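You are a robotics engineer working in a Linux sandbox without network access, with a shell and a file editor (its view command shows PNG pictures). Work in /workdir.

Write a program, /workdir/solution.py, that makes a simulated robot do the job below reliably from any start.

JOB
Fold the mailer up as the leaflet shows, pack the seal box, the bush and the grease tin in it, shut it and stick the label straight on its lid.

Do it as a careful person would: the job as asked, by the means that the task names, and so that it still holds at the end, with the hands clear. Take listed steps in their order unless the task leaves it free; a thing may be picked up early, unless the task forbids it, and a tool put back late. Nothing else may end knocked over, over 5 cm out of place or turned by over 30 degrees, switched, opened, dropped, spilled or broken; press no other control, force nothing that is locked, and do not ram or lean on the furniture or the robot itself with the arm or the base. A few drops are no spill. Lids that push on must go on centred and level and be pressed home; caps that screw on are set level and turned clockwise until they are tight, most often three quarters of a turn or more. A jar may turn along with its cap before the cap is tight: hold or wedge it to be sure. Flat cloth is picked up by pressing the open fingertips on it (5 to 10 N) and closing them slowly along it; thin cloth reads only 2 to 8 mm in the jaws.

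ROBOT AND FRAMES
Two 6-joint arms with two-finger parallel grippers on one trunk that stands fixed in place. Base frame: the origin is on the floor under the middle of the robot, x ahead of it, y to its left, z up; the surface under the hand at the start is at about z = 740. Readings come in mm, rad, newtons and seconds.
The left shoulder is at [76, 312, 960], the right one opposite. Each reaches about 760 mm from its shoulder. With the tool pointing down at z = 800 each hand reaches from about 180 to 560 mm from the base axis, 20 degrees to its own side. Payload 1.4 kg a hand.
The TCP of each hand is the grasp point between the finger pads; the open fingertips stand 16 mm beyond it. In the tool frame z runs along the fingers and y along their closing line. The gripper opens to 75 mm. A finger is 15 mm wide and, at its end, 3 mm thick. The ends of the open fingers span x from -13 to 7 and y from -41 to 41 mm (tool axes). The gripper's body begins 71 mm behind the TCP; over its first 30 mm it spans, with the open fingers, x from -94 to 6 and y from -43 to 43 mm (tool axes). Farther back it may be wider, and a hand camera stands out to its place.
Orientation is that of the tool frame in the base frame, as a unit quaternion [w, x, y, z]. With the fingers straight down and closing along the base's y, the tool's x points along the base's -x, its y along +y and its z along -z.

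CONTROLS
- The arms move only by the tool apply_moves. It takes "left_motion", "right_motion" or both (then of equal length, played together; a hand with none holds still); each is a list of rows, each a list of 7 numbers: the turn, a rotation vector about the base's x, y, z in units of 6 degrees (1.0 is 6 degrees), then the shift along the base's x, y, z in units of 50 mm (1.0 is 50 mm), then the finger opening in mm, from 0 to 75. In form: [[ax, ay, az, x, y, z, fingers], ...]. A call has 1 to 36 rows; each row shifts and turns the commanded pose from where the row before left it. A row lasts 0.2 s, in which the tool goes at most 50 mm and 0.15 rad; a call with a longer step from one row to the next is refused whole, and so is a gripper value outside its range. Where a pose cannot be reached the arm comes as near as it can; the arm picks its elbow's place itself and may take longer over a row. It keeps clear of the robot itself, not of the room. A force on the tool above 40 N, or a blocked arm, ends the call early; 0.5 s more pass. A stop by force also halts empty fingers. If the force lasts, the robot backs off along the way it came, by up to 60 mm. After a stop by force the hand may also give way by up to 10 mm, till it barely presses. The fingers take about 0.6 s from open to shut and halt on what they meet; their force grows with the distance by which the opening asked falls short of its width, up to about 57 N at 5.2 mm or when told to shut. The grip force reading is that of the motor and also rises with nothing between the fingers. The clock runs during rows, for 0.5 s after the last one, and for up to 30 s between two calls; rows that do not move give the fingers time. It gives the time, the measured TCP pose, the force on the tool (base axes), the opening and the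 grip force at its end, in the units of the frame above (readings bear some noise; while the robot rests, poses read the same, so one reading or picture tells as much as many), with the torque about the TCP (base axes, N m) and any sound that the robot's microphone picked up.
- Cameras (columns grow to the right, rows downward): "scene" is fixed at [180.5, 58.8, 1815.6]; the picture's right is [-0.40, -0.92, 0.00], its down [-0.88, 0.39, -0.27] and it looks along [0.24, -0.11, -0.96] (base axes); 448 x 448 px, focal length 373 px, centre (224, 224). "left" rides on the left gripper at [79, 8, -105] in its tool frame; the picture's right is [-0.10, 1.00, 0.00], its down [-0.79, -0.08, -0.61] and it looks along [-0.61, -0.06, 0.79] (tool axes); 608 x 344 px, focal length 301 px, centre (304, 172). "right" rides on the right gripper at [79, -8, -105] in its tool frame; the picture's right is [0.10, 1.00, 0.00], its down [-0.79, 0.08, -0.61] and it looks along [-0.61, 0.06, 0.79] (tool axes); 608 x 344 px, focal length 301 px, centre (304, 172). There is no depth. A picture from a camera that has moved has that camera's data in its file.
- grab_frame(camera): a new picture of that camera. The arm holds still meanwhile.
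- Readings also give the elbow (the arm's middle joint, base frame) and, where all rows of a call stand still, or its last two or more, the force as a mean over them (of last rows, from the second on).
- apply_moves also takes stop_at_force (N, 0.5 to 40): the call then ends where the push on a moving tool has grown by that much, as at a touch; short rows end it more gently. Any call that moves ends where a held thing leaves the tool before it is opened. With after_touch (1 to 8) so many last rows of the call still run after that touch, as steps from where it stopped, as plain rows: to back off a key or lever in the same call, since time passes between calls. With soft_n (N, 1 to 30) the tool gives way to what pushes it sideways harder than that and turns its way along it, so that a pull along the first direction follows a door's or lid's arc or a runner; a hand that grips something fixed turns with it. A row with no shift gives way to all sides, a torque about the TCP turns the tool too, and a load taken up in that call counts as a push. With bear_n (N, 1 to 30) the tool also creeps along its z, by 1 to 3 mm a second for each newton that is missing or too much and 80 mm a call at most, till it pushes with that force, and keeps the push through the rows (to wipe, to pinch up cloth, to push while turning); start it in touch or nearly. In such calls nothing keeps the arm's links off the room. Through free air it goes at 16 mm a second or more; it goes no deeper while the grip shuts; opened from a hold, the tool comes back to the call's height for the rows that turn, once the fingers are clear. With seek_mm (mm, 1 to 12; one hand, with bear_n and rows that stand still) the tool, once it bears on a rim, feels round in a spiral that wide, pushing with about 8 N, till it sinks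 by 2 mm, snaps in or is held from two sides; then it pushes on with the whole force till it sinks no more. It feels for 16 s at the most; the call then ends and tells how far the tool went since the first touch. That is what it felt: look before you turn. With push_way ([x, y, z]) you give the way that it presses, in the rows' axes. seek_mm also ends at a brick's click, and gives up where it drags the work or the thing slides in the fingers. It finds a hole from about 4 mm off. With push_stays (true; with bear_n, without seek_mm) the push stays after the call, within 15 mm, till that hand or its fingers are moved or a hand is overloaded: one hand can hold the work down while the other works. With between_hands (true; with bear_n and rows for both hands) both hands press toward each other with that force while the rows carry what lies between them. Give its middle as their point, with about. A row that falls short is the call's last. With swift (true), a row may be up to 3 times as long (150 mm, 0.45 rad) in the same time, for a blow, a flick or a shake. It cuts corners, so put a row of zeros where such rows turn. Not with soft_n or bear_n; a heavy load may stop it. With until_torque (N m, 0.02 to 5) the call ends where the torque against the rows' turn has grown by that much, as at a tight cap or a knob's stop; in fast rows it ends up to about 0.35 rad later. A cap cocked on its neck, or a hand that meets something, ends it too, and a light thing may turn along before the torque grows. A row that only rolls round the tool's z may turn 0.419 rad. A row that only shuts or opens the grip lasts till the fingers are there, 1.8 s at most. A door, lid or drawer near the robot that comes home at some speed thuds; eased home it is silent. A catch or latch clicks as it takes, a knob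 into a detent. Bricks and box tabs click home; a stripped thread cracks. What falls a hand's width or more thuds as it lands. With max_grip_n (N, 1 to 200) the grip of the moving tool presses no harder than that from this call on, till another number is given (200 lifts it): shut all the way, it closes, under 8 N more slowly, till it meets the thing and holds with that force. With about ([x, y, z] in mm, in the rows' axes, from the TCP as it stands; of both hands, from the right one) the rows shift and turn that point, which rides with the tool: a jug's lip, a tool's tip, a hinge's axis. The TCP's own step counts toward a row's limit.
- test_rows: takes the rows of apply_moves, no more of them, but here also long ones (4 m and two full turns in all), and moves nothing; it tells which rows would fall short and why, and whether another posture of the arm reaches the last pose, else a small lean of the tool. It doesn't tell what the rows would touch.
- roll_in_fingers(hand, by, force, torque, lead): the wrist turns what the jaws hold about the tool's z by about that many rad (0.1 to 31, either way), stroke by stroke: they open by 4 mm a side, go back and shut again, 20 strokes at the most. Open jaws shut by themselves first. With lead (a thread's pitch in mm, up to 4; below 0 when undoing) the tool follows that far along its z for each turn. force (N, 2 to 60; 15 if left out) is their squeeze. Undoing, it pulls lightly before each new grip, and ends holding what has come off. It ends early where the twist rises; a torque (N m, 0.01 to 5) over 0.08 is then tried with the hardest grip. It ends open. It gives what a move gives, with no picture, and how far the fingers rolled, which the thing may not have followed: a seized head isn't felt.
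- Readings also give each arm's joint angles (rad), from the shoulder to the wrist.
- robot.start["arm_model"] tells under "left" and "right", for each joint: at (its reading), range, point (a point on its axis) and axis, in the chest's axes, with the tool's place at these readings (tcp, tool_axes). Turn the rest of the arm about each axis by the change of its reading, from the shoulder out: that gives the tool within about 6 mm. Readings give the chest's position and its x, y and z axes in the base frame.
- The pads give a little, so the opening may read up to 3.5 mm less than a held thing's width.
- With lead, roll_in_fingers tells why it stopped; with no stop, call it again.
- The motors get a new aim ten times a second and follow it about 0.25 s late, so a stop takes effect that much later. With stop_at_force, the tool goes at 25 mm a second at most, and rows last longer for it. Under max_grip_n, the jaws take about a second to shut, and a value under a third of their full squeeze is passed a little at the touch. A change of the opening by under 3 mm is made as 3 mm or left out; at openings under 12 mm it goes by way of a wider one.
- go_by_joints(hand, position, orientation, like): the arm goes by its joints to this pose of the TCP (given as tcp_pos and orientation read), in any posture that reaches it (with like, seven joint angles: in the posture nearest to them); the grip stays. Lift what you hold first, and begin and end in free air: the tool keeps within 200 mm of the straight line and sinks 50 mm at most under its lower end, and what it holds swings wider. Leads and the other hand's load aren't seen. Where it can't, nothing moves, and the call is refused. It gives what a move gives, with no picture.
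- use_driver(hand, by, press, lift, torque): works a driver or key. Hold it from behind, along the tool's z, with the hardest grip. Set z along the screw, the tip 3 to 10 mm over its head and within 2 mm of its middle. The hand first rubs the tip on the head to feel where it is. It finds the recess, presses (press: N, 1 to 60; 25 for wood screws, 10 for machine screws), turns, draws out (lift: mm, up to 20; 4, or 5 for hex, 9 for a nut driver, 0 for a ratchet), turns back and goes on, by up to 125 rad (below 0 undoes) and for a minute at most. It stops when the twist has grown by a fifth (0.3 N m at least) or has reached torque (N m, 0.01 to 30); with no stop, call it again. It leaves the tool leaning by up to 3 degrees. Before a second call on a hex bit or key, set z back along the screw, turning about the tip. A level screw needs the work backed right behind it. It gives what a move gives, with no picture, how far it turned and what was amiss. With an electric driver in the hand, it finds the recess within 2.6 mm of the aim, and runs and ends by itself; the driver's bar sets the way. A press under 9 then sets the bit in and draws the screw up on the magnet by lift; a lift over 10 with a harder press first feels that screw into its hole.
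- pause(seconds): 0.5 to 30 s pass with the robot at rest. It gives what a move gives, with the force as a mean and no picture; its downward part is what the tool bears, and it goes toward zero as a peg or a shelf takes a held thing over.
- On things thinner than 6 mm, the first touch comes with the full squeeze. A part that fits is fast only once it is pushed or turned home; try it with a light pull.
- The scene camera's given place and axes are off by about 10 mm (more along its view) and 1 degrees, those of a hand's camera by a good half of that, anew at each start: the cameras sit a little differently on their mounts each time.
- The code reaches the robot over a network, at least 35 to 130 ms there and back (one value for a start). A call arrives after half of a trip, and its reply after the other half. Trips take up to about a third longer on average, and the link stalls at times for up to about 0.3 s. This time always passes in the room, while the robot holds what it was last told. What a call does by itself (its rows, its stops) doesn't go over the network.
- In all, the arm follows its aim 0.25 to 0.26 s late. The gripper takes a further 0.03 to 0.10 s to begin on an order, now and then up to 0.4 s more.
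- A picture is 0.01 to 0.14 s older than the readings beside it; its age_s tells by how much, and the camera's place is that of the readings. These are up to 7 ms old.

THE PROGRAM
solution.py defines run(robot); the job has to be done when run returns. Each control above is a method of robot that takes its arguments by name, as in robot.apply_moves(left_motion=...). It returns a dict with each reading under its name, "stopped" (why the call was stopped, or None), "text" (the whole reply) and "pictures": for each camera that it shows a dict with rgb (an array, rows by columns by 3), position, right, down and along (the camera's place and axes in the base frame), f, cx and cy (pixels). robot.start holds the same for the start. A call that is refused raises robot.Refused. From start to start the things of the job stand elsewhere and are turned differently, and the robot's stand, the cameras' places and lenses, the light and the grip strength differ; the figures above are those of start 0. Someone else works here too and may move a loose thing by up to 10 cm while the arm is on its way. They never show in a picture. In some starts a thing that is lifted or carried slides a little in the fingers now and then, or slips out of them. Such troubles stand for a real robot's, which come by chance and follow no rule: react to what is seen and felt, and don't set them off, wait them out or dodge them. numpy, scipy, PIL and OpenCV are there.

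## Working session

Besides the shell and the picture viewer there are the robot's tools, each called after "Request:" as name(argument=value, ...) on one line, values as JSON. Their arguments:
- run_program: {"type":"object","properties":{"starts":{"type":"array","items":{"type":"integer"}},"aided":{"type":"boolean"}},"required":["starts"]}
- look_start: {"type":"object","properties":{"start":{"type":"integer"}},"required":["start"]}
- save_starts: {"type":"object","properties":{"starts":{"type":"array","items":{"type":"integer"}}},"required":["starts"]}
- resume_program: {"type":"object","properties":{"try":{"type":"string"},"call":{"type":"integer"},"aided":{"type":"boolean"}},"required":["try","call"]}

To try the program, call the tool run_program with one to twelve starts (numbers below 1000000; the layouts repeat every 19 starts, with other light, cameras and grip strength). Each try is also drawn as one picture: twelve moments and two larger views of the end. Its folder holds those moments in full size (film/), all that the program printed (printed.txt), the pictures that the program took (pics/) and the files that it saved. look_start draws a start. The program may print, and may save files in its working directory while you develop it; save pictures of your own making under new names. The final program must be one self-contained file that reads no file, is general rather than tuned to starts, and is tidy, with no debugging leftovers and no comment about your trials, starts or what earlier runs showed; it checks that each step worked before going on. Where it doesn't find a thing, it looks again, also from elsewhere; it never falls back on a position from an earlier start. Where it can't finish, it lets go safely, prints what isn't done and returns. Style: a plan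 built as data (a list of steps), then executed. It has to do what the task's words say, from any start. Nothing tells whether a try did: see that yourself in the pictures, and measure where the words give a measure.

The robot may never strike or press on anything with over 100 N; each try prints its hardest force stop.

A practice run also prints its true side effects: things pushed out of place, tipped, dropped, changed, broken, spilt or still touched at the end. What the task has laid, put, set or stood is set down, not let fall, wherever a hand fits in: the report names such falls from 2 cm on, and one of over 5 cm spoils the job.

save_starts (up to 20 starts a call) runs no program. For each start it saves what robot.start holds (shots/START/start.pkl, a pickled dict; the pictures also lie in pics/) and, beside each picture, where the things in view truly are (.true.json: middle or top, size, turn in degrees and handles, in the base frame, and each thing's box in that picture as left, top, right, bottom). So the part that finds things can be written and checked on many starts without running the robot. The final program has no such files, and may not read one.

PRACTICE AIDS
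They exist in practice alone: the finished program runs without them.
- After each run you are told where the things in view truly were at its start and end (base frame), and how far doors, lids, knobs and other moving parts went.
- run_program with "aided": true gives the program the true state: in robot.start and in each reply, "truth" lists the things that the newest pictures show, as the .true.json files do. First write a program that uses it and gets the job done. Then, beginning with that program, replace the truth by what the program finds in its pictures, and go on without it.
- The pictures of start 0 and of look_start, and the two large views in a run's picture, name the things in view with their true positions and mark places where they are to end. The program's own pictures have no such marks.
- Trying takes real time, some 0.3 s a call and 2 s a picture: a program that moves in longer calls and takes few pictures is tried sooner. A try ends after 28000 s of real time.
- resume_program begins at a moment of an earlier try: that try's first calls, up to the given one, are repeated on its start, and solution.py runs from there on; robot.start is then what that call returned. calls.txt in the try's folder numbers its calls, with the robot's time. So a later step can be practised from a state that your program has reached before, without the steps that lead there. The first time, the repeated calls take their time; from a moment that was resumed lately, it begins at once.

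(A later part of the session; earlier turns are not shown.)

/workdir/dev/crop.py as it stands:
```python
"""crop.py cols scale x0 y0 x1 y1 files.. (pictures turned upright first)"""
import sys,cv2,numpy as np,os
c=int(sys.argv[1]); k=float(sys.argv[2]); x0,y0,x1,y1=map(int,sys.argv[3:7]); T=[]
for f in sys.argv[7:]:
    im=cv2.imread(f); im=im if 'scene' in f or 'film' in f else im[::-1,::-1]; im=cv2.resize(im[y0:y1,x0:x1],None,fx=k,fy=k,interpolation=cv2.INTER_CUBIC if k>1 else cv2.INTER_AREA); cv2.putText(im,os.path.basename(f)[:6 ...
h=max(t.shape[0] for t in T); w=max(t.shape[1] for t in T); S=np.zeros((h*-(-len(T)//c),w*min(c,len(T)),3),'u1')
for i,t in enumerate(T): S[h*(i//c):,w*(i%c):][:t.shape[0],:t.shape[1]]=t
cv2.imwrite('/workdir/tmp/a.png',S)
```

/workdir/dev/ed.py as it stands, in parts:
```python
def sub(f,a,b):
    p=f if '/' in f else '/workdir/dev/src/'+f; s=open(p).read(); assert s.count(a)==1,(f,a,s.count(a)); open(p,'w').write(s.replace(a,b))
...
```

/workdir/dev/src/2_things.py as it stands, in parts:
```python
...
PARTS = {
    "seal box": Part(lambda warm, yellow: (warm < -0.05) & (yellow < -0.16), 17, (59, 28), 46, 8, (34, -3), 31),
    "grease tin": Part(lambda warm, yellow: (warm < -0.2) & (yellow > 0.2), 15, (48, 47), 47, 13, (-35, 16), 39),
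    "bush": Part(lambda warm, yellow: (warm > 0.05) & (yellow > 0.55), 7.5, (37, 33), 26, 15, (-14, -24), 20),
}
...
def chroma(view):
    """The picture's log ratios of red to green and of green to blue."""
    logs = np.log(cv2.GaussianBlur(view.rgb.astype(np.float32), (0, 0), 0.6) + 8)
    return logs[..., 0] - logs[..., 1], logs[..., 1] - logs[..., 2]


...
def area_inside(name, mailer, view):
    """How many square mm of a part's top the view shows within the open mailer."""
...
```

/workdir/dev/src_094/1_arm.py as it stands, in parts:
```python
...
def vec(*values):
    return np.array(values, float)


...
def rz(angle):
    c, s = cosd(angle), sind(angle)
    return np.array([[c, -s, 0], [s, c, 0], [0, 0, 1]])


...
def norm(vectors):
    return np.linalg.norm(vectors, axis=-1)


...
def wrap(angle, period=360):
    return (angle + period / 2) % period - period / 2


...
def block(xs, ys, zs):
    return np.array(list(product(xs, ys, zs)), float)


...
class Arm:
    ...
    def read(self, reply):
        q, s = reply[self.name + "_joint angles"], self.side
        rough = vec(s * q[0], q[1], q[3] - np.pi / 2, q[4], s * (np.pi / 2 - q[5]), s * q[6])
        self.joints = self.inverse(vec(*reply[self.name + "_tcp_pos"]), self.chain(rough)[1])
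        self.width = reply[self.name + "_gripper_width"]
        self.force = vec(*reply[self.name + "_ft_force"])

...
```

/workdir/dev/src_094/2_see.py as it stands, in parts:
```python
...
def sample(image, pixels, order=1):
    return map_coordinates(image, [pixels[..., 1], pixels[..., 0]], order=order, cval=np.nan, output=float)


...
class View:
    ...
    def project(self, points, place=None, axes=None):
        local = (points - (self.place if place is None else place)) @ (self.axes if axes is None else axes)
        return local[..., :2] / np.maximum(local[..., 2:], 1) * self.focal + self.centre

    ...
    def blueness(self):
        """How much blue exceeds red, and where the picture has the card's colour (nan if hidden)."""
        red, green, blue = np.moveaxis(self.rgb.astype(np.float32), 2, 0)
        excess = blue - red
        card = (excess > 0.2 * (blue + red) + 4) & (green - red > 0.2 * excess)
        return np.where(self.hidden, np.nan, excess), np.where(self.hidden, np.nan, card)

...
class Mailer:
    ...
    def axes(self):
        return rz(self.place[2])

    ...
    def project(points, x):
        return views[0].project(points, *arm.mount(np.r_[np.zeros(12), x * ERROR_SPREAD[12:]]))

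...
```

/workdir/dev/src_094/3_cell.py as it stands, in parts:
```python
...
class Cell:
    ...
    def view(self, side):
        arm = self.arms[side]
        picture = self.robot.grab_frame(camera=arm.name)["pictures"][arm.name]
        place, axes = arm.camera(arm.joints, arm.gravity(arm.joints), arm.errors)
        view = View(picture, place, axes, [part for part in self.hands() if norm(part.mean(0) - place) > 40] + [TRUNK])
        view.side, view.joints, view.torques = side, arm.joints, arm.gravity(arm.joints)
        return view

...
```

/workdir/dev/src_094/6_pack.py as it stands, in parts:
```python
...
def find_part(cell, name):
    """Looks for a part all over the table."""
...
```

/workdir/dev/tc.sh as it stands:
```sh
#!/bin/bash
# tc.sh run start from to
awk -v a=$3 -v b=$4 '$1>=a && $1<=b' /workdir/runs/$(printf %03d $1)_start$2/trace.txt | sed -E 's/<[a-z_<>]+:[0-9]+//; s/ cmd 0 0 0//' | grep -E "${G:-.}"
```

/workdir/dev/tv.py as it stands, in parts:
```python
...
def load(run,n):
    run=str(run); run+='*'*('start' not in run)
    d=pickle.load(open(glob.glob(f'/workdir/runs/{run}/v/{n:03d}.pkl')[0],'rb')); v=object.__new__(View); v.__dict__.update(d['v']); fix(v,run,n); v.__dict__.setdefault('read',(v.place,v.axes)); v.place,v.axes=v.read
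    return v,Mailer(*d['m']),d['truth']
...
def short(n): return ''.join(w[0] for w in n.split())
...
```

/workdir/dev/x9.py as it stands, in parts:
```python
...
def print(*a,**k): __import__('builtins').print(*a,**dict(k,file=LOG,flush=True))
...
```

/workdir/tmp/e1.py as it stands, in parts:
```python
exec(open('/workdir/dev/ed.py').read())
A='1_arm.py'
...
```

```bash
cd /workdir; cat runs/094_start32/log.txt runs/094_start32/printed.txt | tail -12 | cut -c1-300; ls runs/094_start32 runs/094_start32/st; export V='^=.*ok|ready|^off| go \(|aim|aside|click|raised in|detour|watch| at \[(?!.*BAD)'; W=190 dev/lg.py 94 27 33 20
```

```text
off [-1.7  8.4  1.9]
runs/094_start32:
calls.txt
film
film.png
log.txt
pics
printed.txt
solution.py
trace.txt
v
#### 27 
60 slide [281 116 -97] [330 110 -90]
135 slide [317 115 -91] [414 200 -96]
208 slide [397 184 -96] [366 200 -84]
267 slide [374 195 -87] [426 140 -72]
305 slide [417 154 -74] [438 125 -72]
343 slide [435 134 -72] [354 110 -96]
360 slide [369 108 -93] [354 110 -96]
raise right outer wall: left hand cannot reach there
=385 t=687 raise right outer wall FAILED
385 slide [361 108 -95] [378 95 -102]
426 slide [375 100 -101] [438 170 -90]
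=507 t=902 roll right inner wall in FAILED
532 slide [430 157 -92] [438 50 -96]
575 slide [417 35 -92] [390 5 -114]
=665 t=1201 pack grease tin FAILED
=689 t=1242 pack grease tin FAILED
=727 t=1311 pack grease tin FAILED
=749 t=1348 pack grease tin FAILED
=785 t=1417 pack grease tin FAILED
785 slide [416 36 -125] [390 -40 -114]
pack grease tin: grease tin is not to be seen
pack grease tin: mailer is not to be made out
pack grease tin: mailer is not to be made out
pack grease tin: mailer is not to be made out
Stopped: it is not to be seen how try to pack grease tin went
#### 33 
82 slide [296 -98 -92] [330 -40 -90]
147 slide [323 -50 -90] [402 20 -90]
=178 t=354 bend front wall up FAILED
=206 t=415 bend front wall further FAILED
220 slide [380 2 -90] [414 20 -90]
349 slide [411 15 -91] [462 65 -90]
=539 t=1017 pack grease tin FAILED
539 slide [422 43 -89] [462 50 -96]
pack grease tin: there is no room to take grease tin
=561 t=1047 pack grease tin FAILED
pack grease tin: there is no room to take grease tin
=569 t=1056 pack grease tin FAILED
pack grease tin: there is no room to take grease tin
=577 t=1066 pack grease tin FAILED
577 slide [458 52 -96] [474 20 -96]
591 slide [471 26 -95] [474 20 -96]
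pack grease tin: there is no room to take grease tin
=623 t=1145 pack grease tin FAILED
=666 t=1224 pack grease tin FAILED
Stopped: 6 tries to pack grease tin have failed
#### 20 
118 slide [337 77 -84] [414 155 -90]
=163 t=353 bend front wall further FAILED
248 slide [401 143 -88] [378 -40 -96]
307 slide [394 -13 -94] [378 -40 -96]
347 slide [384 -28 -95] [462 80 -90]
479 at [419 29 -92] err [1 0 0] sh 0.89 fw=/89 bw=/89 lfe=/98 lbe=90/101 llw=-2/-1 low=90/90 lwt=80/42 liw=99/75 BAD
=479 t=1001 roll left inner wall in FAILED
479 slide [426 30 -92] [414 35 -108]
493 at [409 33 -108] err [1 -1 0] sh 0.86 lfe=90/101 lwt=80/42 liw=99/74 BAD
507 at [397 20 -106] err [0 1 0] sh 0.91 fw=/89 bw=/89 lfe=/107 lbe=90/103 llw=-2/-2 low=90/90 lwt=80/42 liw=99/70 BAD
=507 t=1064 roll left inner wall in FAILED
581 slide [390 13 -107] [402 5 -114]
!! 608 [right forearm leant on something, up to 5 N]
!! 609 [right forearm leant on something, up to 4 N]
630 slide [402 7 -114] [450 35 -78]
747 at [431 31 -78] err [-1 -1 0] sh 0.87 fw=89/89 l=82/83 tf=97/88 BAD
779 at [423 32 -81] err [-1 0 1] sh 0.89 tf=97/88 BADls: cannot access 'runs/094_start32/st': No such file or directory
```

```bash
cd /workdir; cat dev/src/6_pack.py; sed -n '1,/^def spot_label/p' dev/src/2_things.py | head -92; tail -3 runs/094_start32/calls.txt; ls -la --time-style=full-iso runs/094_start32/log.txt runs/094_start32/trace.txt runs/094_start33/log.txt
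```

```text
# ---------------------------------------------------------------- the parts

def column(points, top):
    return np.concatenate([np.c_[points, np.full(len(points), TABLE + z)] for z in np.linspace(4, top, 2 + int(top) // 25)])


def part_rim(name, place):
    """Points round a part's footprint."""
    if name != "seal box":
        return ring(place, PARTS[name].size[1] / 2)
    return place[:2] + (ring(vec(0, 0), 50).clip((-35, -23), (35, 23)) @ rz(place[2])[:2, :2].T)


def obstacles(cell, without=None):
    """Points on the mailer and the loose parts."""
    loose = [column(part_rim(name, place), 18) for name, place in cell.parts.items() if name != without]
    card = cell.mailer.surface(10)
    return np.concatenate(loose + [card[card[:, 2] > TABLE + 6]])


def grasp_at(name, place, heading, lean, tilt=0):
    opening = PARTS[name].width + 22
    height = 3.5 + 7 * abs(sind(lean)) + 0.4 * opening * abs(sind(tilt))
    return Way(vec(*place[:2], TABLE + height), attitude(heading, lean, tilt), opening, pace=12)


def choose_grasp(cell, name, leans, tilts=(0,)):
    """The hand and the heading, lean and tilt with which it takes a part most freely; None if there is no room."""
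    place, points, options = cell.parts[name], obstacles(cell, name), []
    headings = place[2] % 180 + vec(0, 180) if name == "seal box" else np.arange(45, 316, 15)
    side = LEFT if place[1] > -60 else RIGHT
    for pose in product(headings, leans, tilts):
        grasp = grasp_at(name, place, *pose)
        room = min(cell.arms[side].room(grasp), cell.arms[side].room(raised(grasp, 45)), 3 * hand_gap(grasp, points),
                   2 * cell.table.gap(hand_points(grasp)))
        options.append((min(room, 30) - 0.02 * abs(pose[0] - 195) - 0.05 * abs(pose[1] - 20) - abs(pose[2]), room, pose))
    _, room, pose = max(options)
    return (side, pose) if room > 6 else None


def sight_part(cell, name, side):
    """Where this hand's camera sees a part lying on the table; None if it does not."""
    return spot_part(name, [cell.view(side)], lambda middle: cell.table.gap(vec((*middle, TABLE))) > 10)


def look_at_part(cell, name, side, pose):
    """Looks at a part from as steeply above as the arm allows. Tells whether it still lies where it did."""
    place, (heading, lean, tilt) = cell.parts[name], pose
    hovers = [withdrawn(grasp_at(name, place, heading, angle, slant), 85)
              for slant in (tilt, 2 * tilt) for angle in np.linspace(min(lean, 0), lean, 4)]
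    cell.travel({side: max(hovers, key=lambda way: min(cell.arms[side].room(way), 10))}, still=1)
    seen = sight_part(cell, name, side)
    cell.parts[name] = find_part(cell, name) if seen is None else seen
    return seen is not None and norm(seen[:2] - place[:2]) < 25 and (name != "seal box" or abs(wrap(seen[2] - place[2], 180)) < 12)


def find_part(cell, name):
    """Looks for a part all over the table."""
    for side in LEFT, RIGHT:
        for way in lookouts(side)[::-1]:
            if hand_gap(way, obstacles(cell)) > 45:
                cell.travel({side: way}, still=1)
                place = sight_part(cell, name, side)
                if place is not None:
                    return place
    raise Trouble(f"the {name} is not to be seen")


def lift(cell, name, side, pose):
    """Grips a part and lifts it a little. Tells whether it has come along."""
    place, (heading, lean, tilt) = cell.parts[name], pose
    grasp = grasp_at(name, place, heading + wrap(place[2] - heading, 180) * (name == "seal box"), lean, tilt)
    cell.move({side: [raised(grasp, 30, 20)]}, free=True)
    cell.move({side: [raised(grasp, 28), grasp]}, still=1)
    cell.move({side: [grasp._replace(grip=0)]}, still=8, grip_force=PARTS[name].force)
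    cell.held_part = side, name, grasp
    if cell.grips(side, name):
        cell.move({side: [raised(grasp._replace(grip=0), 35, 12)]}, free=True)
    if not cell.grips(side, name):
        cell.move({side: [grasp._replace(grip=0)] + [grasp] * 4 + [withdrawn(grasp, 45)]}, grip_force=200)
    return bool(cell.held_part)


def pick(cell, name, leans, tilts=(0,)):
    """Takes a part off the table. Returns the hand with its heading, lean and tilt, or None if there is no room."""
    for _ in range(8):
        choice = choose_grasp(cell, name, leans, tilts)
        if choice is None:
            return None
        cell.park(-choice[0])
        if look_at_part(cell, name, *choice) and lift(cell, name, *choice):
            del cell.parts[name]
            return choice
    raise Trouble(f"the {name} is not to be got hold of")


def set_down(cell, side, way, height):
    """Lowers what a hand holds from this height till it stands, lets go and rises again."""
    arm = cell.arms[side]
    held = way._replace(grip=0)
    cell.move({side: [raised(held, height, 20)]}, free=True)
    cell.move({side: [raised(held, height - 2), raised(held, 12, 10), raised(held, -2, 4)]}, still=1)
    cell.held_part = None
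    loose = raised(way, -1, 10)._replace(grip=arm.width + 9)
    cell.move({side: [loose] * 4 + [raised(loose, 25, 10), raised(loose, height + 15, 20)]}, grip_force=200)


def put_in(cell, name, side=LEFT):
    """Sets the held part down in its place in the mailer."""
    part = PARTS[name]
    height = grasp_at(name, (0, 0), 0, part.lean).tip[2] - TABLE + CARD

    def target(frame, v=part.place[1]):
        return frame.way((part.place[0] * frame.sign, v, height), attitude(-90, part.lean), 0)

    cell.travel({side: raised(target(cell.side(side), -25), 125)}, still=1)
    if cell.grips(side, name):
        set_down(cell, side, target(cell.aim(side)), 78)


def distance_to(spots, points):
    return norm(spots[:, None, :2] - points[:, :2]).min(1, initial=500)


def move_aside(cell, name):
    """Moves a part to where it is out of the way and easy to take for packing."""
    choice = pick(cell, name, range(-55, 51, 15), (0, -7, 7, -11, 11))
    if choice is None:
        raise Trouble(f"there is no room to take the {name}")
    side, (_, lean, tilt) = choice
    arm, spots = cell.arms[side], block(np.arange(260, 561, 20), -side * np.arange(160, 581, 20), (TABLE,))
    rooms = np.min([distance_to(spots, cell.keep_clear) - 55, distance_to(spots, obstacles(cell)) - 60,
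                    cell.table.gap(spots[:, None]) - 55, cell.table.behind_edge(spots) - 60], 0)
    merits, options = rooms.clip(max=30) - 0.03 * norm(spots[:, :2] - (430, -330 * side)), []
    for k, heading in product(np.argsort(-merits)[:120], 180 - side * vec(0, 25)):
        room = min(arm.room(raised(grasp_at(name, spots[k], heading, *pose), height))
                   for pose in ((lean, tilt), (PARTS[name].lean, 0)) for height in (0, 60))
        options.append((merits[k] + 3 * min(room, 20), *spots[k, :2], heading))
    place = vec(*max(options)[1:])
    way = grasp_at(name, place, place[2], lean, tilt)._replace(grip=0)
    cell.travel({side: raised(way, 40, 25)}, still=1)
    if cell.grips(side, name):
        set_down(cell, side, way, 30)
    else:
        place = find_part(cell, name)
    cell.parts[name] = place


def pack(cell, name):
    for _ in range(3):
        choice = pick(cell, name, (PARTS[name].lean,))
        if choice:
            return put_in(cell, name, choice[0])
        move_aside(cell, name)


def packed(cell, name):
    """Whether the part is seen in the mailer. If it has got lost on its way there, it is looked for."""
    if sum(area_inside(name, cell.mailer, view) for view in cell.views) > 0.45 * PARTS[name].width ** 2:
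        cell.parts.pop(name, None)
    elif name not in cell.parts:
        cell.parts[name] = find_part(cell, name)
    return name not in cell.parts


# ---------------------------------------------------------------- the parts, the label and the table

# A part: the test for its colour, the height and size of what has that colour, its width in the jaws,
# and its place in the mailer with the hand's lean there.
Part = namedtuple("Part", "colour height size width force place lean")
PARTS = {
    "seal box": Part(lambda warm, yellow: (warm < -0.05) & (yellow < -0.16), 17, (59, 28), 46, 8, (34, -3), 31),
    "grease tin": Part(lambda warm, yellow: (warm < -0.2) & (yellow > 0.2), 15, (48, 47), 47, 13, (-35, 16), 39),
    "bush": Part(lambda warm, yellow: (warm > 0.05) & (yellow > 0.55), 7.5, (37, 33), 26, 15, (-14, -24), 20),
}
LABEL_SIZE, FEEDER_HEIGHT = (90, 70), 75
MAP_CORNER, MAP_SIZE = vec(100, -700), (750, 1400)


def chroma(view):
    """The picture's log ratios of red to green and of green to blue."""
    logs = np.log(cv2.GaussianBlur(view.rgb.astype(np.float32), (0, 0), 0.6) + 8)
    return logs[..., 0] - logs[..., 1], logs[..., 1] - logs[..., 2]


def wood(view):
    warm, yellow = chroma(view)
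    return (warm > 0.02) & (warm < 0.3) & (yellow > 0.11) & (yellow < 0.5)


def from_above(view, image, height):
    """An image of this view laid on a level plane, at 1 px per mm with x to the right; nan where it is not seen."""
    lens = np.array([[view.focal, 0, view.centre[0]], [0, view.focal, view.centre[1]], [0, 0, 1]])
    plane = np.c_[np.eye(3)[:, :2], vec(*MAP_CORNER, TABLE + height) - view.place]
    steep = view.rays(np.indices(image.shape)[::-1].reshape(2, -1).T)[:, 2].reshape(image.shape) < -0.3
    return cv2.warpPerspective(np.where(steep & ~view.hidden, image, np.nan).astype(np.float32), lens @ view.axes.T @ plane,
                               MAP_SIZE, flags=cv2.INTER_LINEAR | cv2.WARP_INVERSE_MAP, borderValue=np.nan)


def disc(size):
    return cv2.getStructuringElement(cv2.MORPH_ELLIPSE, (size, size))


def opened(mask, size):
    return cv2.morphologyEx(mask.astype(np.uint8), cv2.MORPH_OPEN, disc(size))


def patches(plan, size):
    """The wholly seen patches of a mask from above, holes filled and spurs cut off: middle, heading and sides."""
    def outlines(mask):
        found = cv2.findContours(mask, cv2.RETR_LIST, cv2.CHAIN_APPROX_NONE)[0]
        return [outline for outline in found if 0.3 < -cv2.contourArea(outline, True) / np.prod(size) < 2]

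    mask = cv2.morphologyEx((plan > 0.5).astype(np.uint8), cv2.MORPH_CLOSE, disc(5))
    mask = cv2.drawContours(np.zeros_like(mask), outlines(mask), -1, 1, cv2.FILLED)
    mask = opened(mask, size[1] // 7 * 2 + 1)
    unseen = cv2.dilate(np.isnan(plan).astype(np.uint8), disc(5))
    for outline in outlines(mask):
        if unseen[outline[:, 0, 1], outline[:, 0, 0]].mean() < 0.05:
            _, sides, angle = cv2.minAreaRect(outline)
            moments = cv2.moments(cv2.convexHull(outline))
            yield (MAP_CORNER + vec(moments["m10"], moments["m01"]) / moments["m00"],
                   angle + 90 * (sides[1] > sides[0]), vec(max(sides), min(sides)) + 0.5)


def ring(middle, radius):
    angles = np.arange(0, 360, 10)
    return middle[:2] + radius * np.c_[cosd(angles), sind(angles)]


def spot_part(name, views, possible=lambda middle: True):
    """Where a part lies, by the view that shows it best: x, y and the heading of its long side; None if none does."""
    part, found = PARTS[name], []
    for view in views:
        ground = from_above(view, wood(view) | (view.blueness[1] == 1), part.height)
        for middle, heading, sides in patches(from_above(view, part.colour(*chroma(view)), part.height), part.size):
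            around = sample(ground, ring(middle, part.size[0] / 2 + 20) - MAP_CORNER, 0)
            misfit, sight = np.abs(sides / part.size - 1).max(), np.r_[middle, TABLE] - view.place
            if misfit < 0.33 and np.nansum(around) > 0.4 * np.isfinite(around).sum() + 1 and possible(middle):
                found.append((norm(sight) ** 2 / -sight[2] * (0.15 + misfit), vec(*middle, heading)))
    return min(found, key=lambda entry: entry[0])[1] if found else None


def area_inside(name, mailer, view):
    """How many square mm of a part's top the view shows within the open mailer."""
    part, (warm, yellow) = PARTS[name], chroma(view)
    pale = (abs(warm) < 0.2) & (abs(yellow + 0.07) < 0.18) & (view.rgb.min(2) > 60)
    mask = (pale if name == "seal box" else part.colour(warm, yellow)) & (view.blueness[1] == 0)
    points = block(np.arange(-78, 79, 2), np.arange(-48, 49, 2), (CARD + part.height,)) @ mailer.axes.T + mailer.origin
    points = points[mailer.depth(view.place, unit(points - view.place)) > norm(points - view.place)]
    return 4 * np.nansum(sample(opened(mask, 2), view.project(points), 0))


def spot_label(views):
47 74.7 s apply_moves
48 74.8 s grab_frame
49 81.4 s apply_moves
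-rw-r--r-- 1 agent agent   21 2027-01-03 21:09:16.730611128 +0000 runs/094_start32/log.txt
-rw-r--r-- 1 agent agent 2383 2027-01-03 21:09:16.730611128 +0000 runs/094_start32/trace.txt
-rw-r--r-- 1 agent agent 6026 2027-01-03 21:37:36.126673239 +0000 runs/094_start33/log.txt
```

```bash
cd /workdir; python3 dev/crop.py 4 0.75 60 0 560 344 runs/094_start27/v/{664,665,688,689}_*.png runs/094_start33/v/{538,539,665,666}_*.png 2>&1 | tail -1; ls runs/094_start27/v | grep png | awk -F_ '$1>640 && $1<692' | tr '\n' ' '; ls runs/094_start33/v | grep png | awk -F_ '$1>505 && $1<545' | tr '\n' ' '
```

```text
TypeError: 'NoneType' object is not subscriptable
641_scene.png 645_left.png 651_left.png 656_right.png 657_left.png 659_right.png 660_left.png 661_scene.png 663_left.png 665_left.png 669_left.png 675_left.png 680_right.png 681_left.png 683_right.png 684_left.png 685_scene.png 687_left.png 689_left.png 510_right.png 511_left.png 513_right.png 514_left.png 515_scene.png 519_left.png 525_left.png 530_right.png 531_left.png 533_right.png 534_left.png 535_scene.png 537_left.png 539_left.png 
```

View /workdir/tmp/a.png

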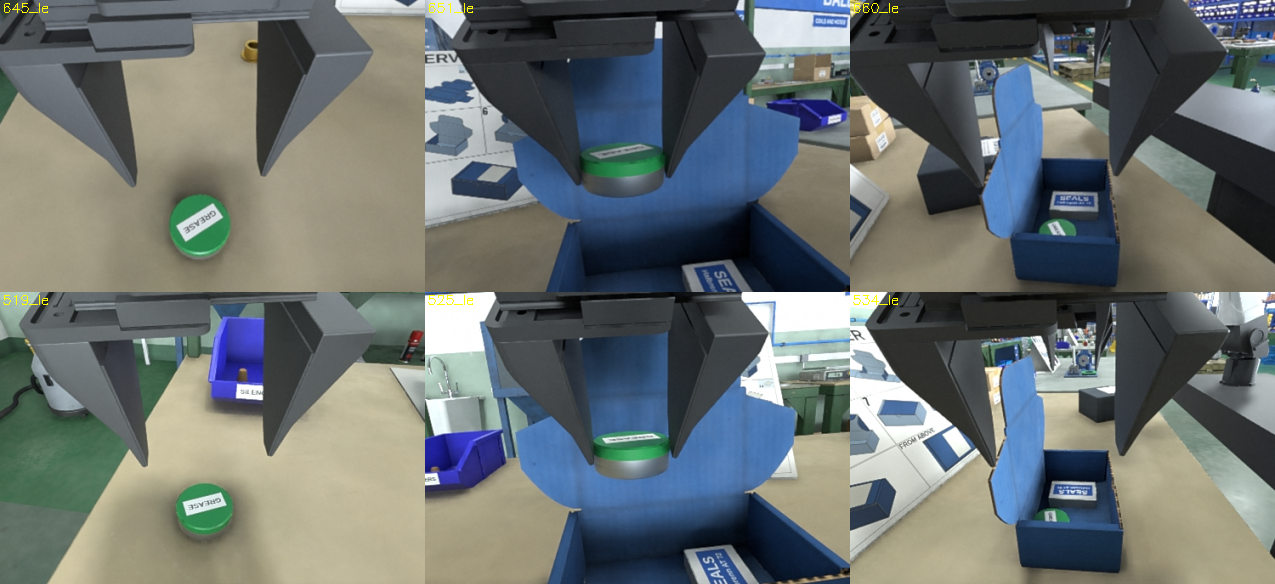

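```bash
cd /workdir; sed -n '/def blueness/,/^def /p' dev/src/2_see.py | head -24; cat > tmp/w4.py <<'E'
import sys,os; sys.argv=['x']
exec(open('/workdir/dev/tv.py').read())
np.set_printoptions(suppress=True,precision=2)
for d in sorted(glob.glob('/workdir/runs/094_*'))+sorted(glob.glob('/workdir/runs/084_*')):
    run=os.path.basename(d); log=open(d+'/log.txt').read(); out=[]
    for name in PARTS:
        f=re.search(r'(\d+) at .*\n(?:[^=].*\n)*== call \d+ t=\d+ pack the '+name,log)
        if not f: continue
        n=int(re.findall(r'(\d+) at \[',f[0])[-1]); L=[load(run,k) for k in (n-5,n-4,n-2,n-1)]; V=[l[0] for l in L]; m=load(run,n)[1]
        out.append(f'{name[0]} {[int(area_inside(name,m,v)) for v in V]}')
        if name=='grease tin':
            t=next((l[2][name] for l in L if name in l[2]),None); v=V[3]; w,y=chroma(v); pts=block(np.arange(-55,-15,2),np.arange(0,36,2),(18,))@m.axes.T+m.origin; px=v.project(pts); ws,ys,bs=sample(w,px,0),sample(y,px,0),sample(v.blueness[1],px,0); k=(ws<-.2)&(ys>-.15)
            out.append(f'y{np.percentile(ys[k],(25,75)) if k.any() else 0} b{np.mean(bs[k]==0):.1f}')
    if out: print(run,*out)
print({k:int(.45*p.width**2) for k,p in PARTS.items()})
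E
python3 tmp/w4.py 2>&1 | tail -30
```

```text
    def blueness(self):
        """How much blue exceeds red, and where the picture has the card's colour (nan if hidden)."""
        red, green, blue = np.moveaxis(self.rgb.astype(np.float32), 2, 0)
        excess = blue - red
        card = (excess > 0.2 * (blue + red) + 4) & (green - red > 0.2 * excess)
        return np.where(self.hidden, np.nan, excess), np.where(self.hidden, np.nan, card)

    @cached_property
    def votes(self):
        """1 where the picture has the card's colour, -1 where it has another, 0 where it is hidden."""
        return np.nan_to_num(2 * self.blueness[1] - 1).astype(np.int8)


# ---------------------------------------------------------------- the mailer

CARD, PIXELS_PER_POINT = 2.6, 25
Panel = namedtuple("Panel", "parent hinge out corners")


def mailer_panels():
094_start20 s [1492, 2776, 832, 2880] g [256, 1200, 88, 636] y[0.33 0.5 ] b0.9 b [384, 444, 184, 456]
094_start21 s [1832, 2928, 872, 2776] g [860, 844, 504, 604] y[0.29 0.47] b0.9 b [516, 580, 468, 432]
094_start22 s [1776, 3288, 828, 3020] g [1020, 1080, 772, 592] y[0.24 0.48] b0.8 b [652, 684, 640, 376]
094_start24 s [2296, 2824, 1436, 3192] g [1308, 1344, 1200, 692] y[0.37 0.61] b0.9 b [680, 284, 520, 524]
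094_start25 s [2160, 2168, 1344, 2100] g [268, 188, 96, 144] y[0.15 0.48] b0.4 b [504, 416, 304, 248]
094_start26 s [1880, 2396, 836, 2440] g [1136, 384, 748, 524] y[0.3  0.45] b0.9 b [636, 464, 540, 264]
094_start27 s [1600, 2604, 784, 2432] g [56, 4, 4, 644] y[0.21 0.35] b0.9
094_start31 s [2296, 3536, 1344, 3552] g [1420, 1208, 1300, 656] y[0.29 0.47] b0.9 b [712, 540, 636, 472]
094_start33 s [2004, 2604, 1204, 2288] g [56, 144, 52, 224] y[0.15 0.45] b0.4
084_start11 s [2280, 2704, 1260, 2488] g [972, 804, 672, 276] y[0.21 0.45] b0.8 b [0, 0, 0, 0]
084_start15 s [2088, 2700, 1056, 2572] g [976, 820, 988, 512] y[0.34 0.49] b0.9 b [536, 440, 576, 288]
084_start18 s [2348, 2712, 1320, 2392] g [968, 892, 892, 596] y[0.26 0.54] b0.8 b [648, 628, 448, 356]
084_start2 s [1776, 3852, 836, 4040] g [964, 1048, 880, 752] y[0.34 0.57] b0.9 b [520, 544, 500, 512]
084_start4 s [2248, 2436, 1220, 2392] g [1008, 560, 728, 600] y[0.23 0.42] b0.9 b [696, 600, 588, 524]
084_start6 s [2240, 2492, 1248, 2388] g [1320, 1000, 1264, 508] y[0.31 0.57] b0.9 b [612, 640, 576, 404]
084_start9 s [2612, 2932, 1436, 2364] g [976, 1088, 644, 648] y[0.33 0.53] b0.8 b [576, 628, 520, 656]
{'seal box': 952, 'grease tin': 994, 'bush': 304}
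```

```bash
cd /workdir; python3 - <<'E'
exec(open('/workdir/dev/ed.py').read())
sub('2_things.py','''    """How many square mm of a part's top the view shows within the open mailer."""''','''    """How many square mm of a part's top the view shows within the open mailer, where the light is bluer."""''')
sub('2_things.py','''& (view.rgb.min(2) > 60)
    mask = (pale if name == "seal box" else part.colour(warm, yellow)) & (view.blueness[1] == 0)
''','''& (view.rgb.min(2) > 60) & (view.blueness[1] == 0)
    mask = pale if name == "seal box" else part.colour(warm, yellow + 0.18 * (warm < 0))
''')
sub('6_pack.py','''        cell.parts[name] = find_part(cell, name)
    return name not in cell.parts''','''        place = find_part(cell, name)
        if (np.abs((place - cell.mailer.place)[:2] @ cell.mailer.axes[:2, :2]) > (85, 54)).any():
            cell.parts[name] = place
    return name not in cell.parts''')
E
cat dev/L.py | head -5; sed -i "s/out.append(f'{name\[0\]} {\[int(area_inside(name,m,v)) for v in V\]}')/out.append(f'{name[0]} {[int(sum(area_inside(k,m,v) for v in V)) for k in PARTS]}')/; s/if name=='grease tin':/if 0:/" tmp/w4.py; python3 tmp/w4.py; ls runs/094_start20/v | grep png | awk -F_ '$1>455 && $1<480 || $1>715' | tr '\n' ' '; grep -A14 "tuck flap in ok" runs/094_start20/log.txt | cut -c1-150
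```

```text
import glob,pickle,json,time,sys
for f in sorted(glob.glob('/workdir/dev/src/*.py')): exec(compile(open(f).read(),f,'exec'))
np.set_printoptions(precision=1,suppress=True,linewidth=200)
def start(i): return pickle.load(open(f'/workdir/shots/{i}/start.pkl','rb'))
def truth(i):
094_start20 s [7980, 0, 0] g [8064, 5720, 0] b [7576, 5840, 1468]
094_start21 s [8408, 0, 0] g [9436, 5532, 0] b [9652, 5576, 1996]
094_start22 s [8912, 0, 0] g [10316, 5404, 0] b [9852, 5276, 2352]
094_start24 s [9748, 0, 0] g [10128, 6188, 0] b [9364, 6112, 2008]
094_start25 s [7772, 0, 0] g [9352, 5044, 0] b [9092, 5232, 1472]
094_start26 s [7552, 0, 0] g [8872, 5580, 0] b [8772, 5576, 1904]
094_start27 s [7420, 0, 0] g [8772, 5784, 0]
094_start31 s [10728, 0, 0] g [11052, 5820, 0] b [11296, 5844, 2360]
094_start33 s [8100, 0, 0] g [9604, 5068, 0]
084_start11 s [8732, 0, 0] g [9848, 5040, 0] b [10124, 5060, 0]
084_start15 s [8416, 0, 0] g [9764, 5664, 0] b [9588, 5588, 1840]
084_start18 s [8772, 0, 0] g [10000, 5624, 0] b [9940, 5568, 2080]
084_start2 s [10504, 0, 0] g [11284, 5728, 0] b [10348, 5724, 2076]
084_start4 s [8296, 0, 0] g [9876, 5784, 0] b [9816, 5872, 2408]
084_start6 s [8368, 0, 0] g [9372, 5408, 0] b [9124, 5188, 2232]
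084_start9 s [9344, 0, 0] g [10600, 5664, 0] b [10364, 5616, 2380]
{'seal box': 952, 'grease tin': 994, 'bush': 304}
474_right.png 475_left.png 477_right.png 478_left.png 479_scene.png 725_right.png 726_left.png 736_right.png 737_left.png 742_right.png 743_left.png 745_right.png 746_left.png 747_scene.png 751_right.png 760_left.png 774_right.png 775_left.png 777_right.png 778_left.png 779_scene.png 782_left.png == call 704 t=1471 fold the tuck flap in ok
   705 go (-1,) [-16, 33]
   aim l [-5.5 -1.5 -1.3] 0.3
   726 watch l=4.5/6.7 tf=124.7/122.8 w 75 39 [-5.5 -8.8  2.1]
   737 watch l=74.7/74.6 tf=128.0/123.4 w 75 39 [-4.6 -1.4  0.5]
   747 at [431  31 -78] err [-0.6 -1.3  0.3] share 0.87 fw=89/89 l=82/83 tf=97/88 BAD
== call 747 t=1544 shut the lid ok
   748 go () [39]
   751 detour r 1 stick_label 0.4
   779 at [423  32 -81] err [-1.4 -0.2  0.7] share 0.89 tf=97/88 BAD
== call 782 t=1639 stick the label on ok
```

```bash
cd /workdir; python3 dev/crop.py 3 1.4 150 110 450 344 runs/094_start20/v/{736,737,745,746,477,478}_*.png; G=' L at' dev/tc.sh 94 20 733 741 | cut -c1-150;  G=' L at' dev/tc.sh 94 20 448 472 | cut -c1-100; grep -n "click" runs/094_start20/log.txt | cut -c1-100; grep -h "watch l" runs/094_start*/log.txt | cut -c1-100
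```

```text
733 follow:4 L at -27 -26 80 err -2 -1 -4 cmd -2 1 -4 F -1 1 -5 w 40 g 3
734 follow:4 L at -30 -26 67 err -5 2 -6 cmd -2 1 -3 F 0 1 -6 w 40 g 3
735 follow:4 L at -30 -26 68 err -5 1 -6 cmd -2 1 -3 F -1 0 -3 w 39 g 2
738 shut_lid:12 L at -26 -51 71 err -1 -7 -8 cmd 0 -1 -3 F 1 1 -3 w 62 g 1
739 shut_lid:13 L at -22 -43 64 err 4 5 2 cmd 0 0 -12 F 1 0 -14 w 62 g 1
740 let_go:1 L at -25 -48 121 err 0 0 0 F 0 0 0 w 62 g 0
741 travel:2 L at -150 -86 214 err 0 -1 -1 F 0 -1 0 w 74 g 0
448 sweep:5 L at -128 -5 97 err 1 -1 -1 cmd 1 0 0 F 0 -2 0 w 0 g 43
449 sweep:5 L at -104 -5 100 err 0 0 -1 cmd 1 0 0 F 2 -1 -1 w 0 g 43
450 sweep:5 L at -84 -5 96 err -4 -1 -1 cmd 1 0 -1 F 2 -1 0 w 10 g 0
451 sweep:5 L at -76 -4 88 err -1 -1 1 cmd 1 0 -1 F 1 -1 -2 w 29 g 0
452 sweep:5 L at -75 -3 80 err 1 -1 1 cmd 1 0 -2 F 1 1 -2 w 45 g 1
453 sweep:5 L at -78 -4 70 err 2 -1 0 cmd 0 0 -2 F 0 2 -2 w 64 g 0
454 sweep:5 L at -83 -4 57 err -3 0 -2 cmd 0 0 -2 F 0 0 -1 w 70 g 0
455 sweep:5 L at -78 -4 51 err 0 1 5 cmd -1 0 -2 F -1 1 -3 w 58 g 0
456 sweep:5 L at -78 -5 48 err -1 1 4 cmd -2 0 -2 F -1 1 -4 w 54 g 1
457 sweep:5 L at -79 -4 46 err -1 1 2 cmd -2 0 -3 F 0 0 -4 w 54 g 1
458 sweep:5 L at -81 -5 44 err -4 0 0 cmd -2 0 -3 F -1 0 -4 w 54 g 0
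459 roll_side:17 L at -79 -4 34 err -3 2 1 cmd -1 0 -1 F 0 0 -1 w 31 g 0
460 latch_side:6 L at -80 -8 12 err -2 -2 -2 F -1 1 0 w 28 g 0
461 latch_side:7 L at -87 -7 14 err 0 -1 0 F 1 1 -1 w 8 g 41
462 latch_side:11 L at -87 -6 14 err 0 0 0 F -2 -2 1 w 8 g 41
463 latch_side:12 L at -84 -8 14 err -3 -2 0 F 0 0 1 w 22 g 0
464 latch_side:6 L at -82 -7 31 err -4 -1 -1 F 0 0 0 w 28 g 0
465 latch_side:7 L at -88 -7 32 err -1 -1 0 F 0 -1 -2 w 9 g 36
466 latch_side:11 L at -88 -7 31 err -1 -1 -1 F -1 2 1 w 9 g 37
467 latch_side:12 L at -83 -7 33 err -2 -1 1 F 1 0 -1 w 22 g 0
468 latch_side:6 L at -82 -6 31 err -4 0 1 F 1 0 0 w 28 g 0
469 latch_side:7 L at -88 -7 29 err -1 -1 -1 F -1 1 -2 w 9 g 26
470 latch_side:12 L at -84 -6 31 err -3 0 1 F 0 1 0 w 22 g 0
472 let_go:1 L at -83 -9 100 err -2 -3 0 F 0 -1 2 w 22 g 0
58:  !! 403 ['heard: click, click']
65:  !! 469 ['heard: click, click']
   726 watch l=4.5/6.7 tf=124.7/122.8 w 75 39 [-5.5 -8.8  2.1]
   737 watch l=74.7/74.6 tf=128.0/123.4 w 75 39 [-4.6 -1.4  0.5]
   753 watch l=4.8/8.6 tf=126.4/123.3 w 73 40 [-6.4 -5.8  2.9]
   764 watch l=73.8/73.3 tf=118.2/139.1 w 73 40 [2.7 6.7 0.3]
   870 watch l=12.6/13.9 tf=115.7/118.9 w 73 40 [ 1.5 -6.5  2.1]
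   880 watch l=73.9/73.5 tf=129.5/121.7 w 73 41 [-1.2  1.6  0.5]
   753 watch l=6.0/7.8 tf=125.6/125.4 w 73 40 [-9.1 -5.4  2.8]
   764 watch l=72.1/72.2 tf=127.5/122.3 w 73 40 [-10.8  -1.6   1.4]
   858 watch l=12.2/14.2 tf=114.4/117.9 w 75 40 [ 0.3 -4.1  1.1]
   868 watch l=73.3/73.5 tf=116.0/144.4 w 75 39 [ 7.4  5.7 -1. ]
   844 watch l=7.8/12.2 tf=119.4/121.4 w 75 40 [-2.3 -6.2  2.3]
   854 watch l=72.7/74.8 tf=111.4/144.3 w 75 39 [9.6 4.4 0.8]
   764 watch l=5.9/7.9 tf=122.4/122.9 w 73 39 [-5.8 -5.9  0.7]
   775 watch l=71.4/71.4 tf=110.8/143.9 w 73 42 [ 7.3  8.2 -0.3]
```

View /workdir/tmp/a.png

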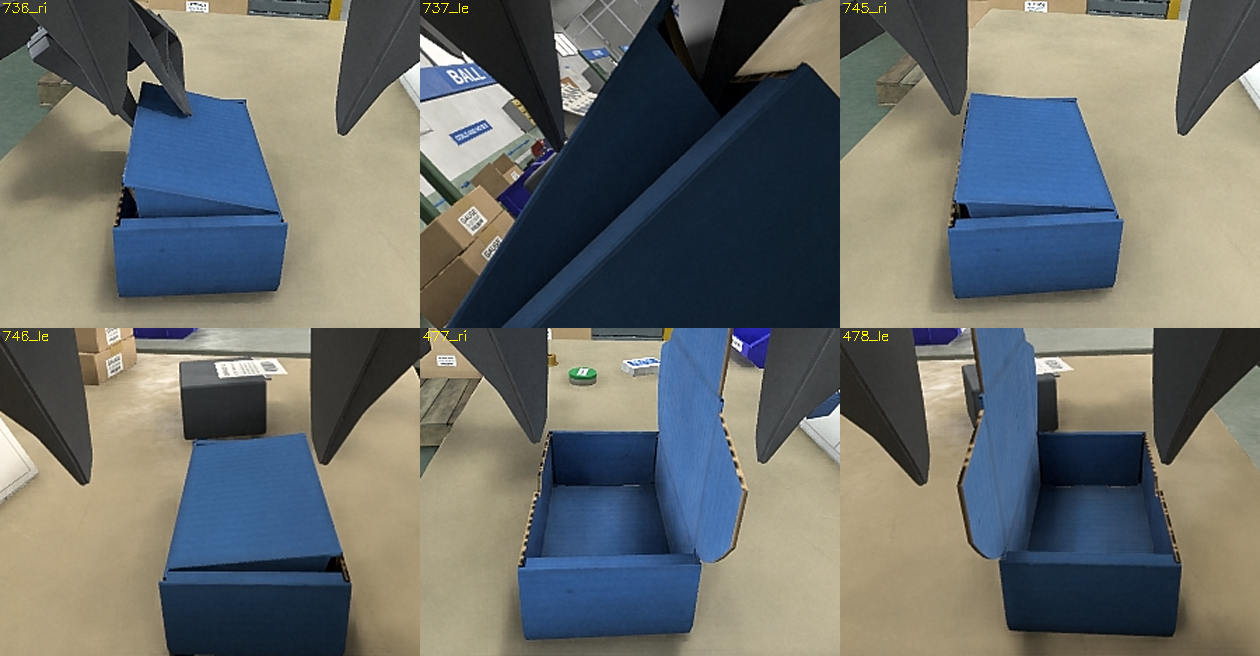

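```bash
cd /workdir; cat > dev/pp.py <<'E'
"""pp.py run : where parts truly lie in the mailer, and in the fingers at the aim view"""
import sys,os; R=sys.argv[1:]; sys.argv=['x']
exec(open('/workdir/dev/tv.py').read())
for d in [d for r in R for d in sorted(glob.glob(f'/workdir/runs/{r}_*'))]:
    run=os.path.basename(d); log=open(d+'/log.txt').read(); out=[]
    for name in PARTS:
        f=re.findall(r'== call (\d+) t=\d+ pack the '+name+' (\w+)',log)
        if not f: continue
        e=int(([n for n,o in f if o=='ok'] or [f[0][0]])[0]); n=max(k for k in map(int,re.findall(r'(\d+) at \[',log)) if k<=e); T={}
        for k in (n-5,n-4,n-2,n-1,n): T.update(pickle.load(open(f'{d}/v/{k:03d}.pkl','rb'))['truth'])
        m,t=T['mailer'],T.get(name)
        if t: out.append(f"{name[0]} {((vec(*t['centre'])-m['centre'])@rz(m['yaw'])-(*PARTS[name].place,0)).round().astype(int)} t{t.get('tilt')}"+(f" y{wrap(t['yaw']-m['yaw']-90,180):.0f}" if name[0]=='s' else ''))
    if out: print(run,*out)
print({k:T[k]['size'] for k in PARTS if k in T})
E
python3 -W ignore dev/pp.py 094 084 074;  G=' L at' dev/tc.sh 94 20 520 560 | grep -E "lift|set_down|travel:2 L at .* w [46]" | cut -c1-100 | head -12
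```

```text
094_start20 s [ 1  2 10] t0 y0 g [ 0  2 11] t0 b [-3  4 11] t0
094_start21 s [ 0  4 10] t0 y0 g [ 1  2 11] t0 b [-2  3 11] t0
094_start22 s [ 0  3 10] t0 y0 g [ 1  8 11] t0 b [-6  5 11] t0
094_start24 s [ 1  6 10] t0 y0 g [ 1  5 11] t0 b [-2  6 11] t0
094_start25 s [ 1  1 10] t0 y0 g [ 1  3 11] t0 b [ 0  4 11] t0
094_start26 s [ 1  1 10] t0 y0 g [ 1  3 11] t0 b [-1  3 11] t0
094_start27 s [-2 -1 10] t0 y0 g [ 1 -1 11] t0
094_start31 s [ 0  3 10] t0 y0 g [ 0  3 11] t0 b [-1  1 11] t0
094_start33 s [ 1  5 10] t0 y0 g [ 0 12 11] t0
084_start11 s [ 2  6 10] t0 y0 g [ 1 -1 11] t0 b [-2  1 11] t180
084_start15 s [ 1  4 10] t0 y1 g [ 0  4 11] t0 b [-2  2 11] t0
084_start18 s [-2  0 10] t0 y0 g [ 0  5 11] t0 b [-1  6 11] t0
084_start2 s [-1  3 10] t0 y1 g [ 1  7 11] t0 b [-1  3 11] t0
084_start4 s [ 1  2 10] t0 y0 g [ 0  6 11] t0 b [ 0  5 11] t0
084_start6 s [ 0  4 10] t0 y0 g [ 0  6 11] t0 b [ 1  4 11] t0
084_start9 s [-1  5 10] t0 y0 g [ 0  6 11] t0 b [-1  3 11] t0
074_start0 s [ 1  4 10] t0 y0 g [ 0  6 11] t0 b [-1  5 11] t0
074_start1 s [-1  0 10] t0 y0 g [ 0  2 11] t0 b [-38   8  11] t0
074_start10 s [-423  187    7] t0 y53
074_start12 s [ 1  1 10] t0 y0
074_start16 s [ 0  4 10] t0 y-1 g [ 2 10 11] t0 b [-37  12  11] t0
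074_start17 s [-3  4 10] t0 y1 g [ 0  8 11] t0 b [-4  5 11] t0
{'seal box': [70.0, 46.0, 17.0], 'grease tin': [47.0, 47.0, 18.0], 'bush': [34.0, 34.0, 18.0]}
524 travel:2 L at -499 -22 88 err -2 1 -1 F 0 1 1 w 69 g 0
526 lift:4 L at -508 -13 35 err 1 -3 -2 F -1 1 0 w 69 g 0
527 lift:5 L at -509 -11 10 err 1 -1 3 F 0 0 0 w 69 g 0
528 lift:6 L at -510 -11 9 err 0 -1 2 F 0 1 -1 w 46 g 8
529 lift:9 L at -508 -12 42 err 2 -2 0 F 0 0 2 w 46 g 8
530 travel:2 L at 34 -26 137 err 0 -1 2 F 0 0 0 w 46 g 7
532 set_down:4 L at 36 -3 90 err 2 1 2 F -2 -1 0 w 46 g 8
533 set_down:5 L at 36 -3 12 err 1 1 3 F 1 0 -1 w 46 g 7
534 set_down:8 L at 35 -3 101 err 0 2 -2 F -1 0 0 w 54 g 0
544 travel:2 L at -420 -103 90 err 0 0 1 F 0 0 0 w 69 g 0
546 lift:4 L at -423 -100 38 err -2 1 0 F 0 -1 -2 w 69 g 0
547 lift:5 L at -420 -101 8 err 1 0 0 F 1 0 -1 w 69 g 0
```

```bash
cd /workdir; cat > dev/pt.py <<'E'
"""pt.py run : parts' places in the mailer over time"""
import sys,os; R=sys.argv[1:]; sys.argv=['x']
exec(open('/workdir/dev/tv.py').read())
for d in [d for r in R for d in sorted(glob.glob(f'/workdir/runs/{r}_*'))]:
    run=os.path.basename(d); log=open(d+'/log.txt').read(); f=re.findall(r'== call (\d+) t=\d+ pack the bush ok',log); last={}; out=[]
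    if not f: continue
    for n in [k for k in map(int,re.findall(r'(\d+) at \[',log)) if k>=int(f[0])]:
        T={}
        for k in (n-5,n-4,n-2,n-1,n):
            if os.path.exists(f'{d}/v/{k:03d}.pkl'): T.update(pickle.load(open(f'{d}/v/{k:03d}.pkl','rb'))['truth'])
        m=T.get('mailer'); what=re.search(rf'== call {n} t=\d+ (.*) \w+',log)
        for name in PARTS:
            if m and name in T:
                p=((vec(*T[name]['centre'])-m['centre'])@rz(m['yaw']))[:2]
                if name in last and norm(p-last[name])>2.5: out.append(f"{n}:{short(what[1]) if what else 'slide'} {name[0]}{(p-last[name]).round().astype(int)}")
                last[name]=p
    print(run,*out)
E
python3 -W ignore dev/pt.py 094 084
```

```text
094_start20 644:slide s[  0 -15] 644:slide g[ 1 -5] 644:slide b[  0 -10]
094_start21
094_start22 698:slide g[ 1 -4] 698:slide b[ 3 -4] 834:stl s[5 0] 834:stl g[0 4] 834:stl b[5 3]
094_start24
094_start25 878:stl b[ 1 -3]
094_start26 864:stl s[ 2 -2] 864:stl b[ 1 -3]
094_start31 682:slide s[-2 -3] 682:slide b[-1 -3]
084_start11 729:stl g[-3 -1]
084_start15 879:stl g[-3 -1] 914:stl g[-4 -1] 928:slide g[-3  0]
084_start18 694:stl s[2 5] 694:stl g[1 6] 694:stl b[1 5] 708:slide g[-1 -3] 708:slide b[-1 -3] 743:stl s[3 2] 743:stl g[-1  5] 743:stl b[1 6] 778:stl g[ 0 -3]
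084_start2 668:slide s[ 0 -4] 668:slide b[ 0 -4] 798:stl s[1 2] 798:stl g[-6  4] 833:stl g[-6 -1] 869:stl g[-5  3] 869:stl b[-2 -1] 904:stl g[-4  0] 904:stl b[-3 -1] 918:slide b[-4  0]
084_start4 640:stl s[ 3 -2]
084_start6 791:slide g[0 3] 791:slide b[-1  2]
084_start9 655:slide s[-1 -6] 655:slide b[ 0 -4] 750:stl s[ 2 -2] 750:stl g[-2 -3] 750:stl b[ 0 -4]
```

```bash
cd /workdir; dev/tc.sh 94 20 631 638 | cut -c1-120; dev/tc.sh 94 22 685 692 | cut -c1-120; dev/tc.sh 94 20 607 609 | cut -c1-120;  export V='^=.*ok|ready|^off| go \(|aim|aside|click|raised in|detour'; W=210 dev/lg.py 94 19:325 29:335
```

```text
631 travel:2 R at 400 53 189 err 1 -2 -1 F -1 2 0 w 0 g 44
632 travel:2 L at -85 -34 97 err 2 2 -2 F -1 -3 1 w 38 g 0
633 anchor:6 L at -87 -16 43 err 0 0 -1 F 0 2 -1 w 38 g 0
634 anchor:7 L at -87 -15 44 err 0 1 0 F 0 0 -1 w 9 g 27
635 anchor:8 L at -87 -15 44 err 0 1 0 F 0 0 0 w 9 g 27
636 slide_by_wall:16 L at -102 -29 45 err 4 3 1 F 0 0 -2 w 9 g 27
637 slide_by_wall:17 L at -94 -47 99 err 0 0 -1 F 1 -1 2 w 38 g 0
638 travel:2 R at 161 -61 217 err 0 -1 2 F 0 0 0 w 75 g 0
638 travel:2 L at -135 -107 212 err 0 1 -3 F -1 1 2 w 73 g 0
685 travel:2 L at -315 -155 193 err -2 -1 3 F 0 1 1 w 0 g 41
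686 travel:2 R at 87 -36 100 err 0 0 1 F 0 -1 1 w 37 g 0
687 anchor:6 R at 88 -17 43 err 1 -1 -1 F 0 0 1 w 37 g 0
688 anchor:7 R at 87 -15 43 err 0 1 -1 F -1 0 -1 w 9 g 31
689 anchor:8 R at 87 -15 43 err 0 1 -1 F 0 0 0 w 9 g 31
690 slide_by_wall:16 R at 59 9 42 err 4 0 -2 F -1 1 0 w 9 g 31
691 slide_by_wall:17 R at 55 -10 99 err 0 0 -1 F -2 1 0 w 38 g 0
692 travel:2 R at 150 -84 214 err 0 1 -1 F -2 2 1 w 75 g 0
692 travel:2 L at -148 -84 216 err 2 1 1 F 0 -1 -1 w 75 g 0
607 follow:4 R at 80 28 130 err -1 0 2 cmd -1 0 -1 F -2 1 0 w 2 g 29
607 follow:4 l at -88 -22 37 err -1 -6 -7 cmd 0 0 -16 F -2 4 -20 w 9 g 27
608 follow:4 R at 69 30 129 err -2 0 2 cmd -1 1 -1 F -2 1 1 w 2 g 29
608 follow:4 l at -88 -21 37 err -1 -5 -7 cmd 0 0 -16 F -1 3 -20 w 9 g 27
609 follow:4 R at 68 30 130 err -2 0 2 cmd -1 1 -2 F -2 1 -2 w 2 g 29
609 follow:4 l at -88 -21 37 err -1 -5 -7 cmd 0 0 -16 F -1 4 -20 w 9 g 26
#### 19 
332 at [370 16 -92] err [-1 1 0] sh 0.94 fw=/64 lfe=97/97
332 slide [378 11 -93] [378 35 -96]
349 at [372 35 -94] err [-1 0 -1] sh 0.95
372 at [365 40 -93] err [-1 0 0] sh 0.94 fw=/78 rlw=0/0 row=49/49 rwt=8/8 riw=1/3
372 slide [374 34 -94] [450 5 -96]
389 at [427 14 -96] err [0 0 0] sh 0.96
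397 watch fw=85.6/84.2 bw=85.5/85.7 w 75 35 [2 -2 0]
400 watch fw=87.7/86.8 bw=86.0/87.0 w 75 33 [0 -2 0]
roll right inner wall in: mailer is not to be made out
roll right inner wall in: mailer is not to be made out
roll right inner wall in: mailer is not to be made out
Stopped: it is not to be seen how try to roll right inner wall in went
#### 29 
341 at [461 169 -78] err [0 -2 0] sh 0.97 bw=67/67
364 at [461 171 -76] err [-1 -1 -1] sh 0.95 fw=/71 rlw=11/11 row=/1 rwt=0/0 riw=0/-1
=364 t=668 raise right outer wall FAILED
388 at [459 170 -76] err [-2 0 0] sh 0.95 fw=/69 rlw=11/10 row=50/52 rwt=8/8 riw=1/-2
388 slide [447 176 -75] [462 80 -90]
405 at [474 92 -91] err [0 0 -1] sh 0.97 rfe=77/77
413 watch fw=82.8/82.7 bw=78.5/81.6 w 75 35 [-1 -2 0]
416 watch fw=87.7/87.6 bw=81.7/85.0 w 75 27 [-2 -2 0]
roll right inner wall in: mailer is not to be made out
roll right inner wall in: mailer is not to be made out
roll right inner wall in: mailer is not to be made out
Stopped: it is not to be seen how try to roll right inner wall in went
```

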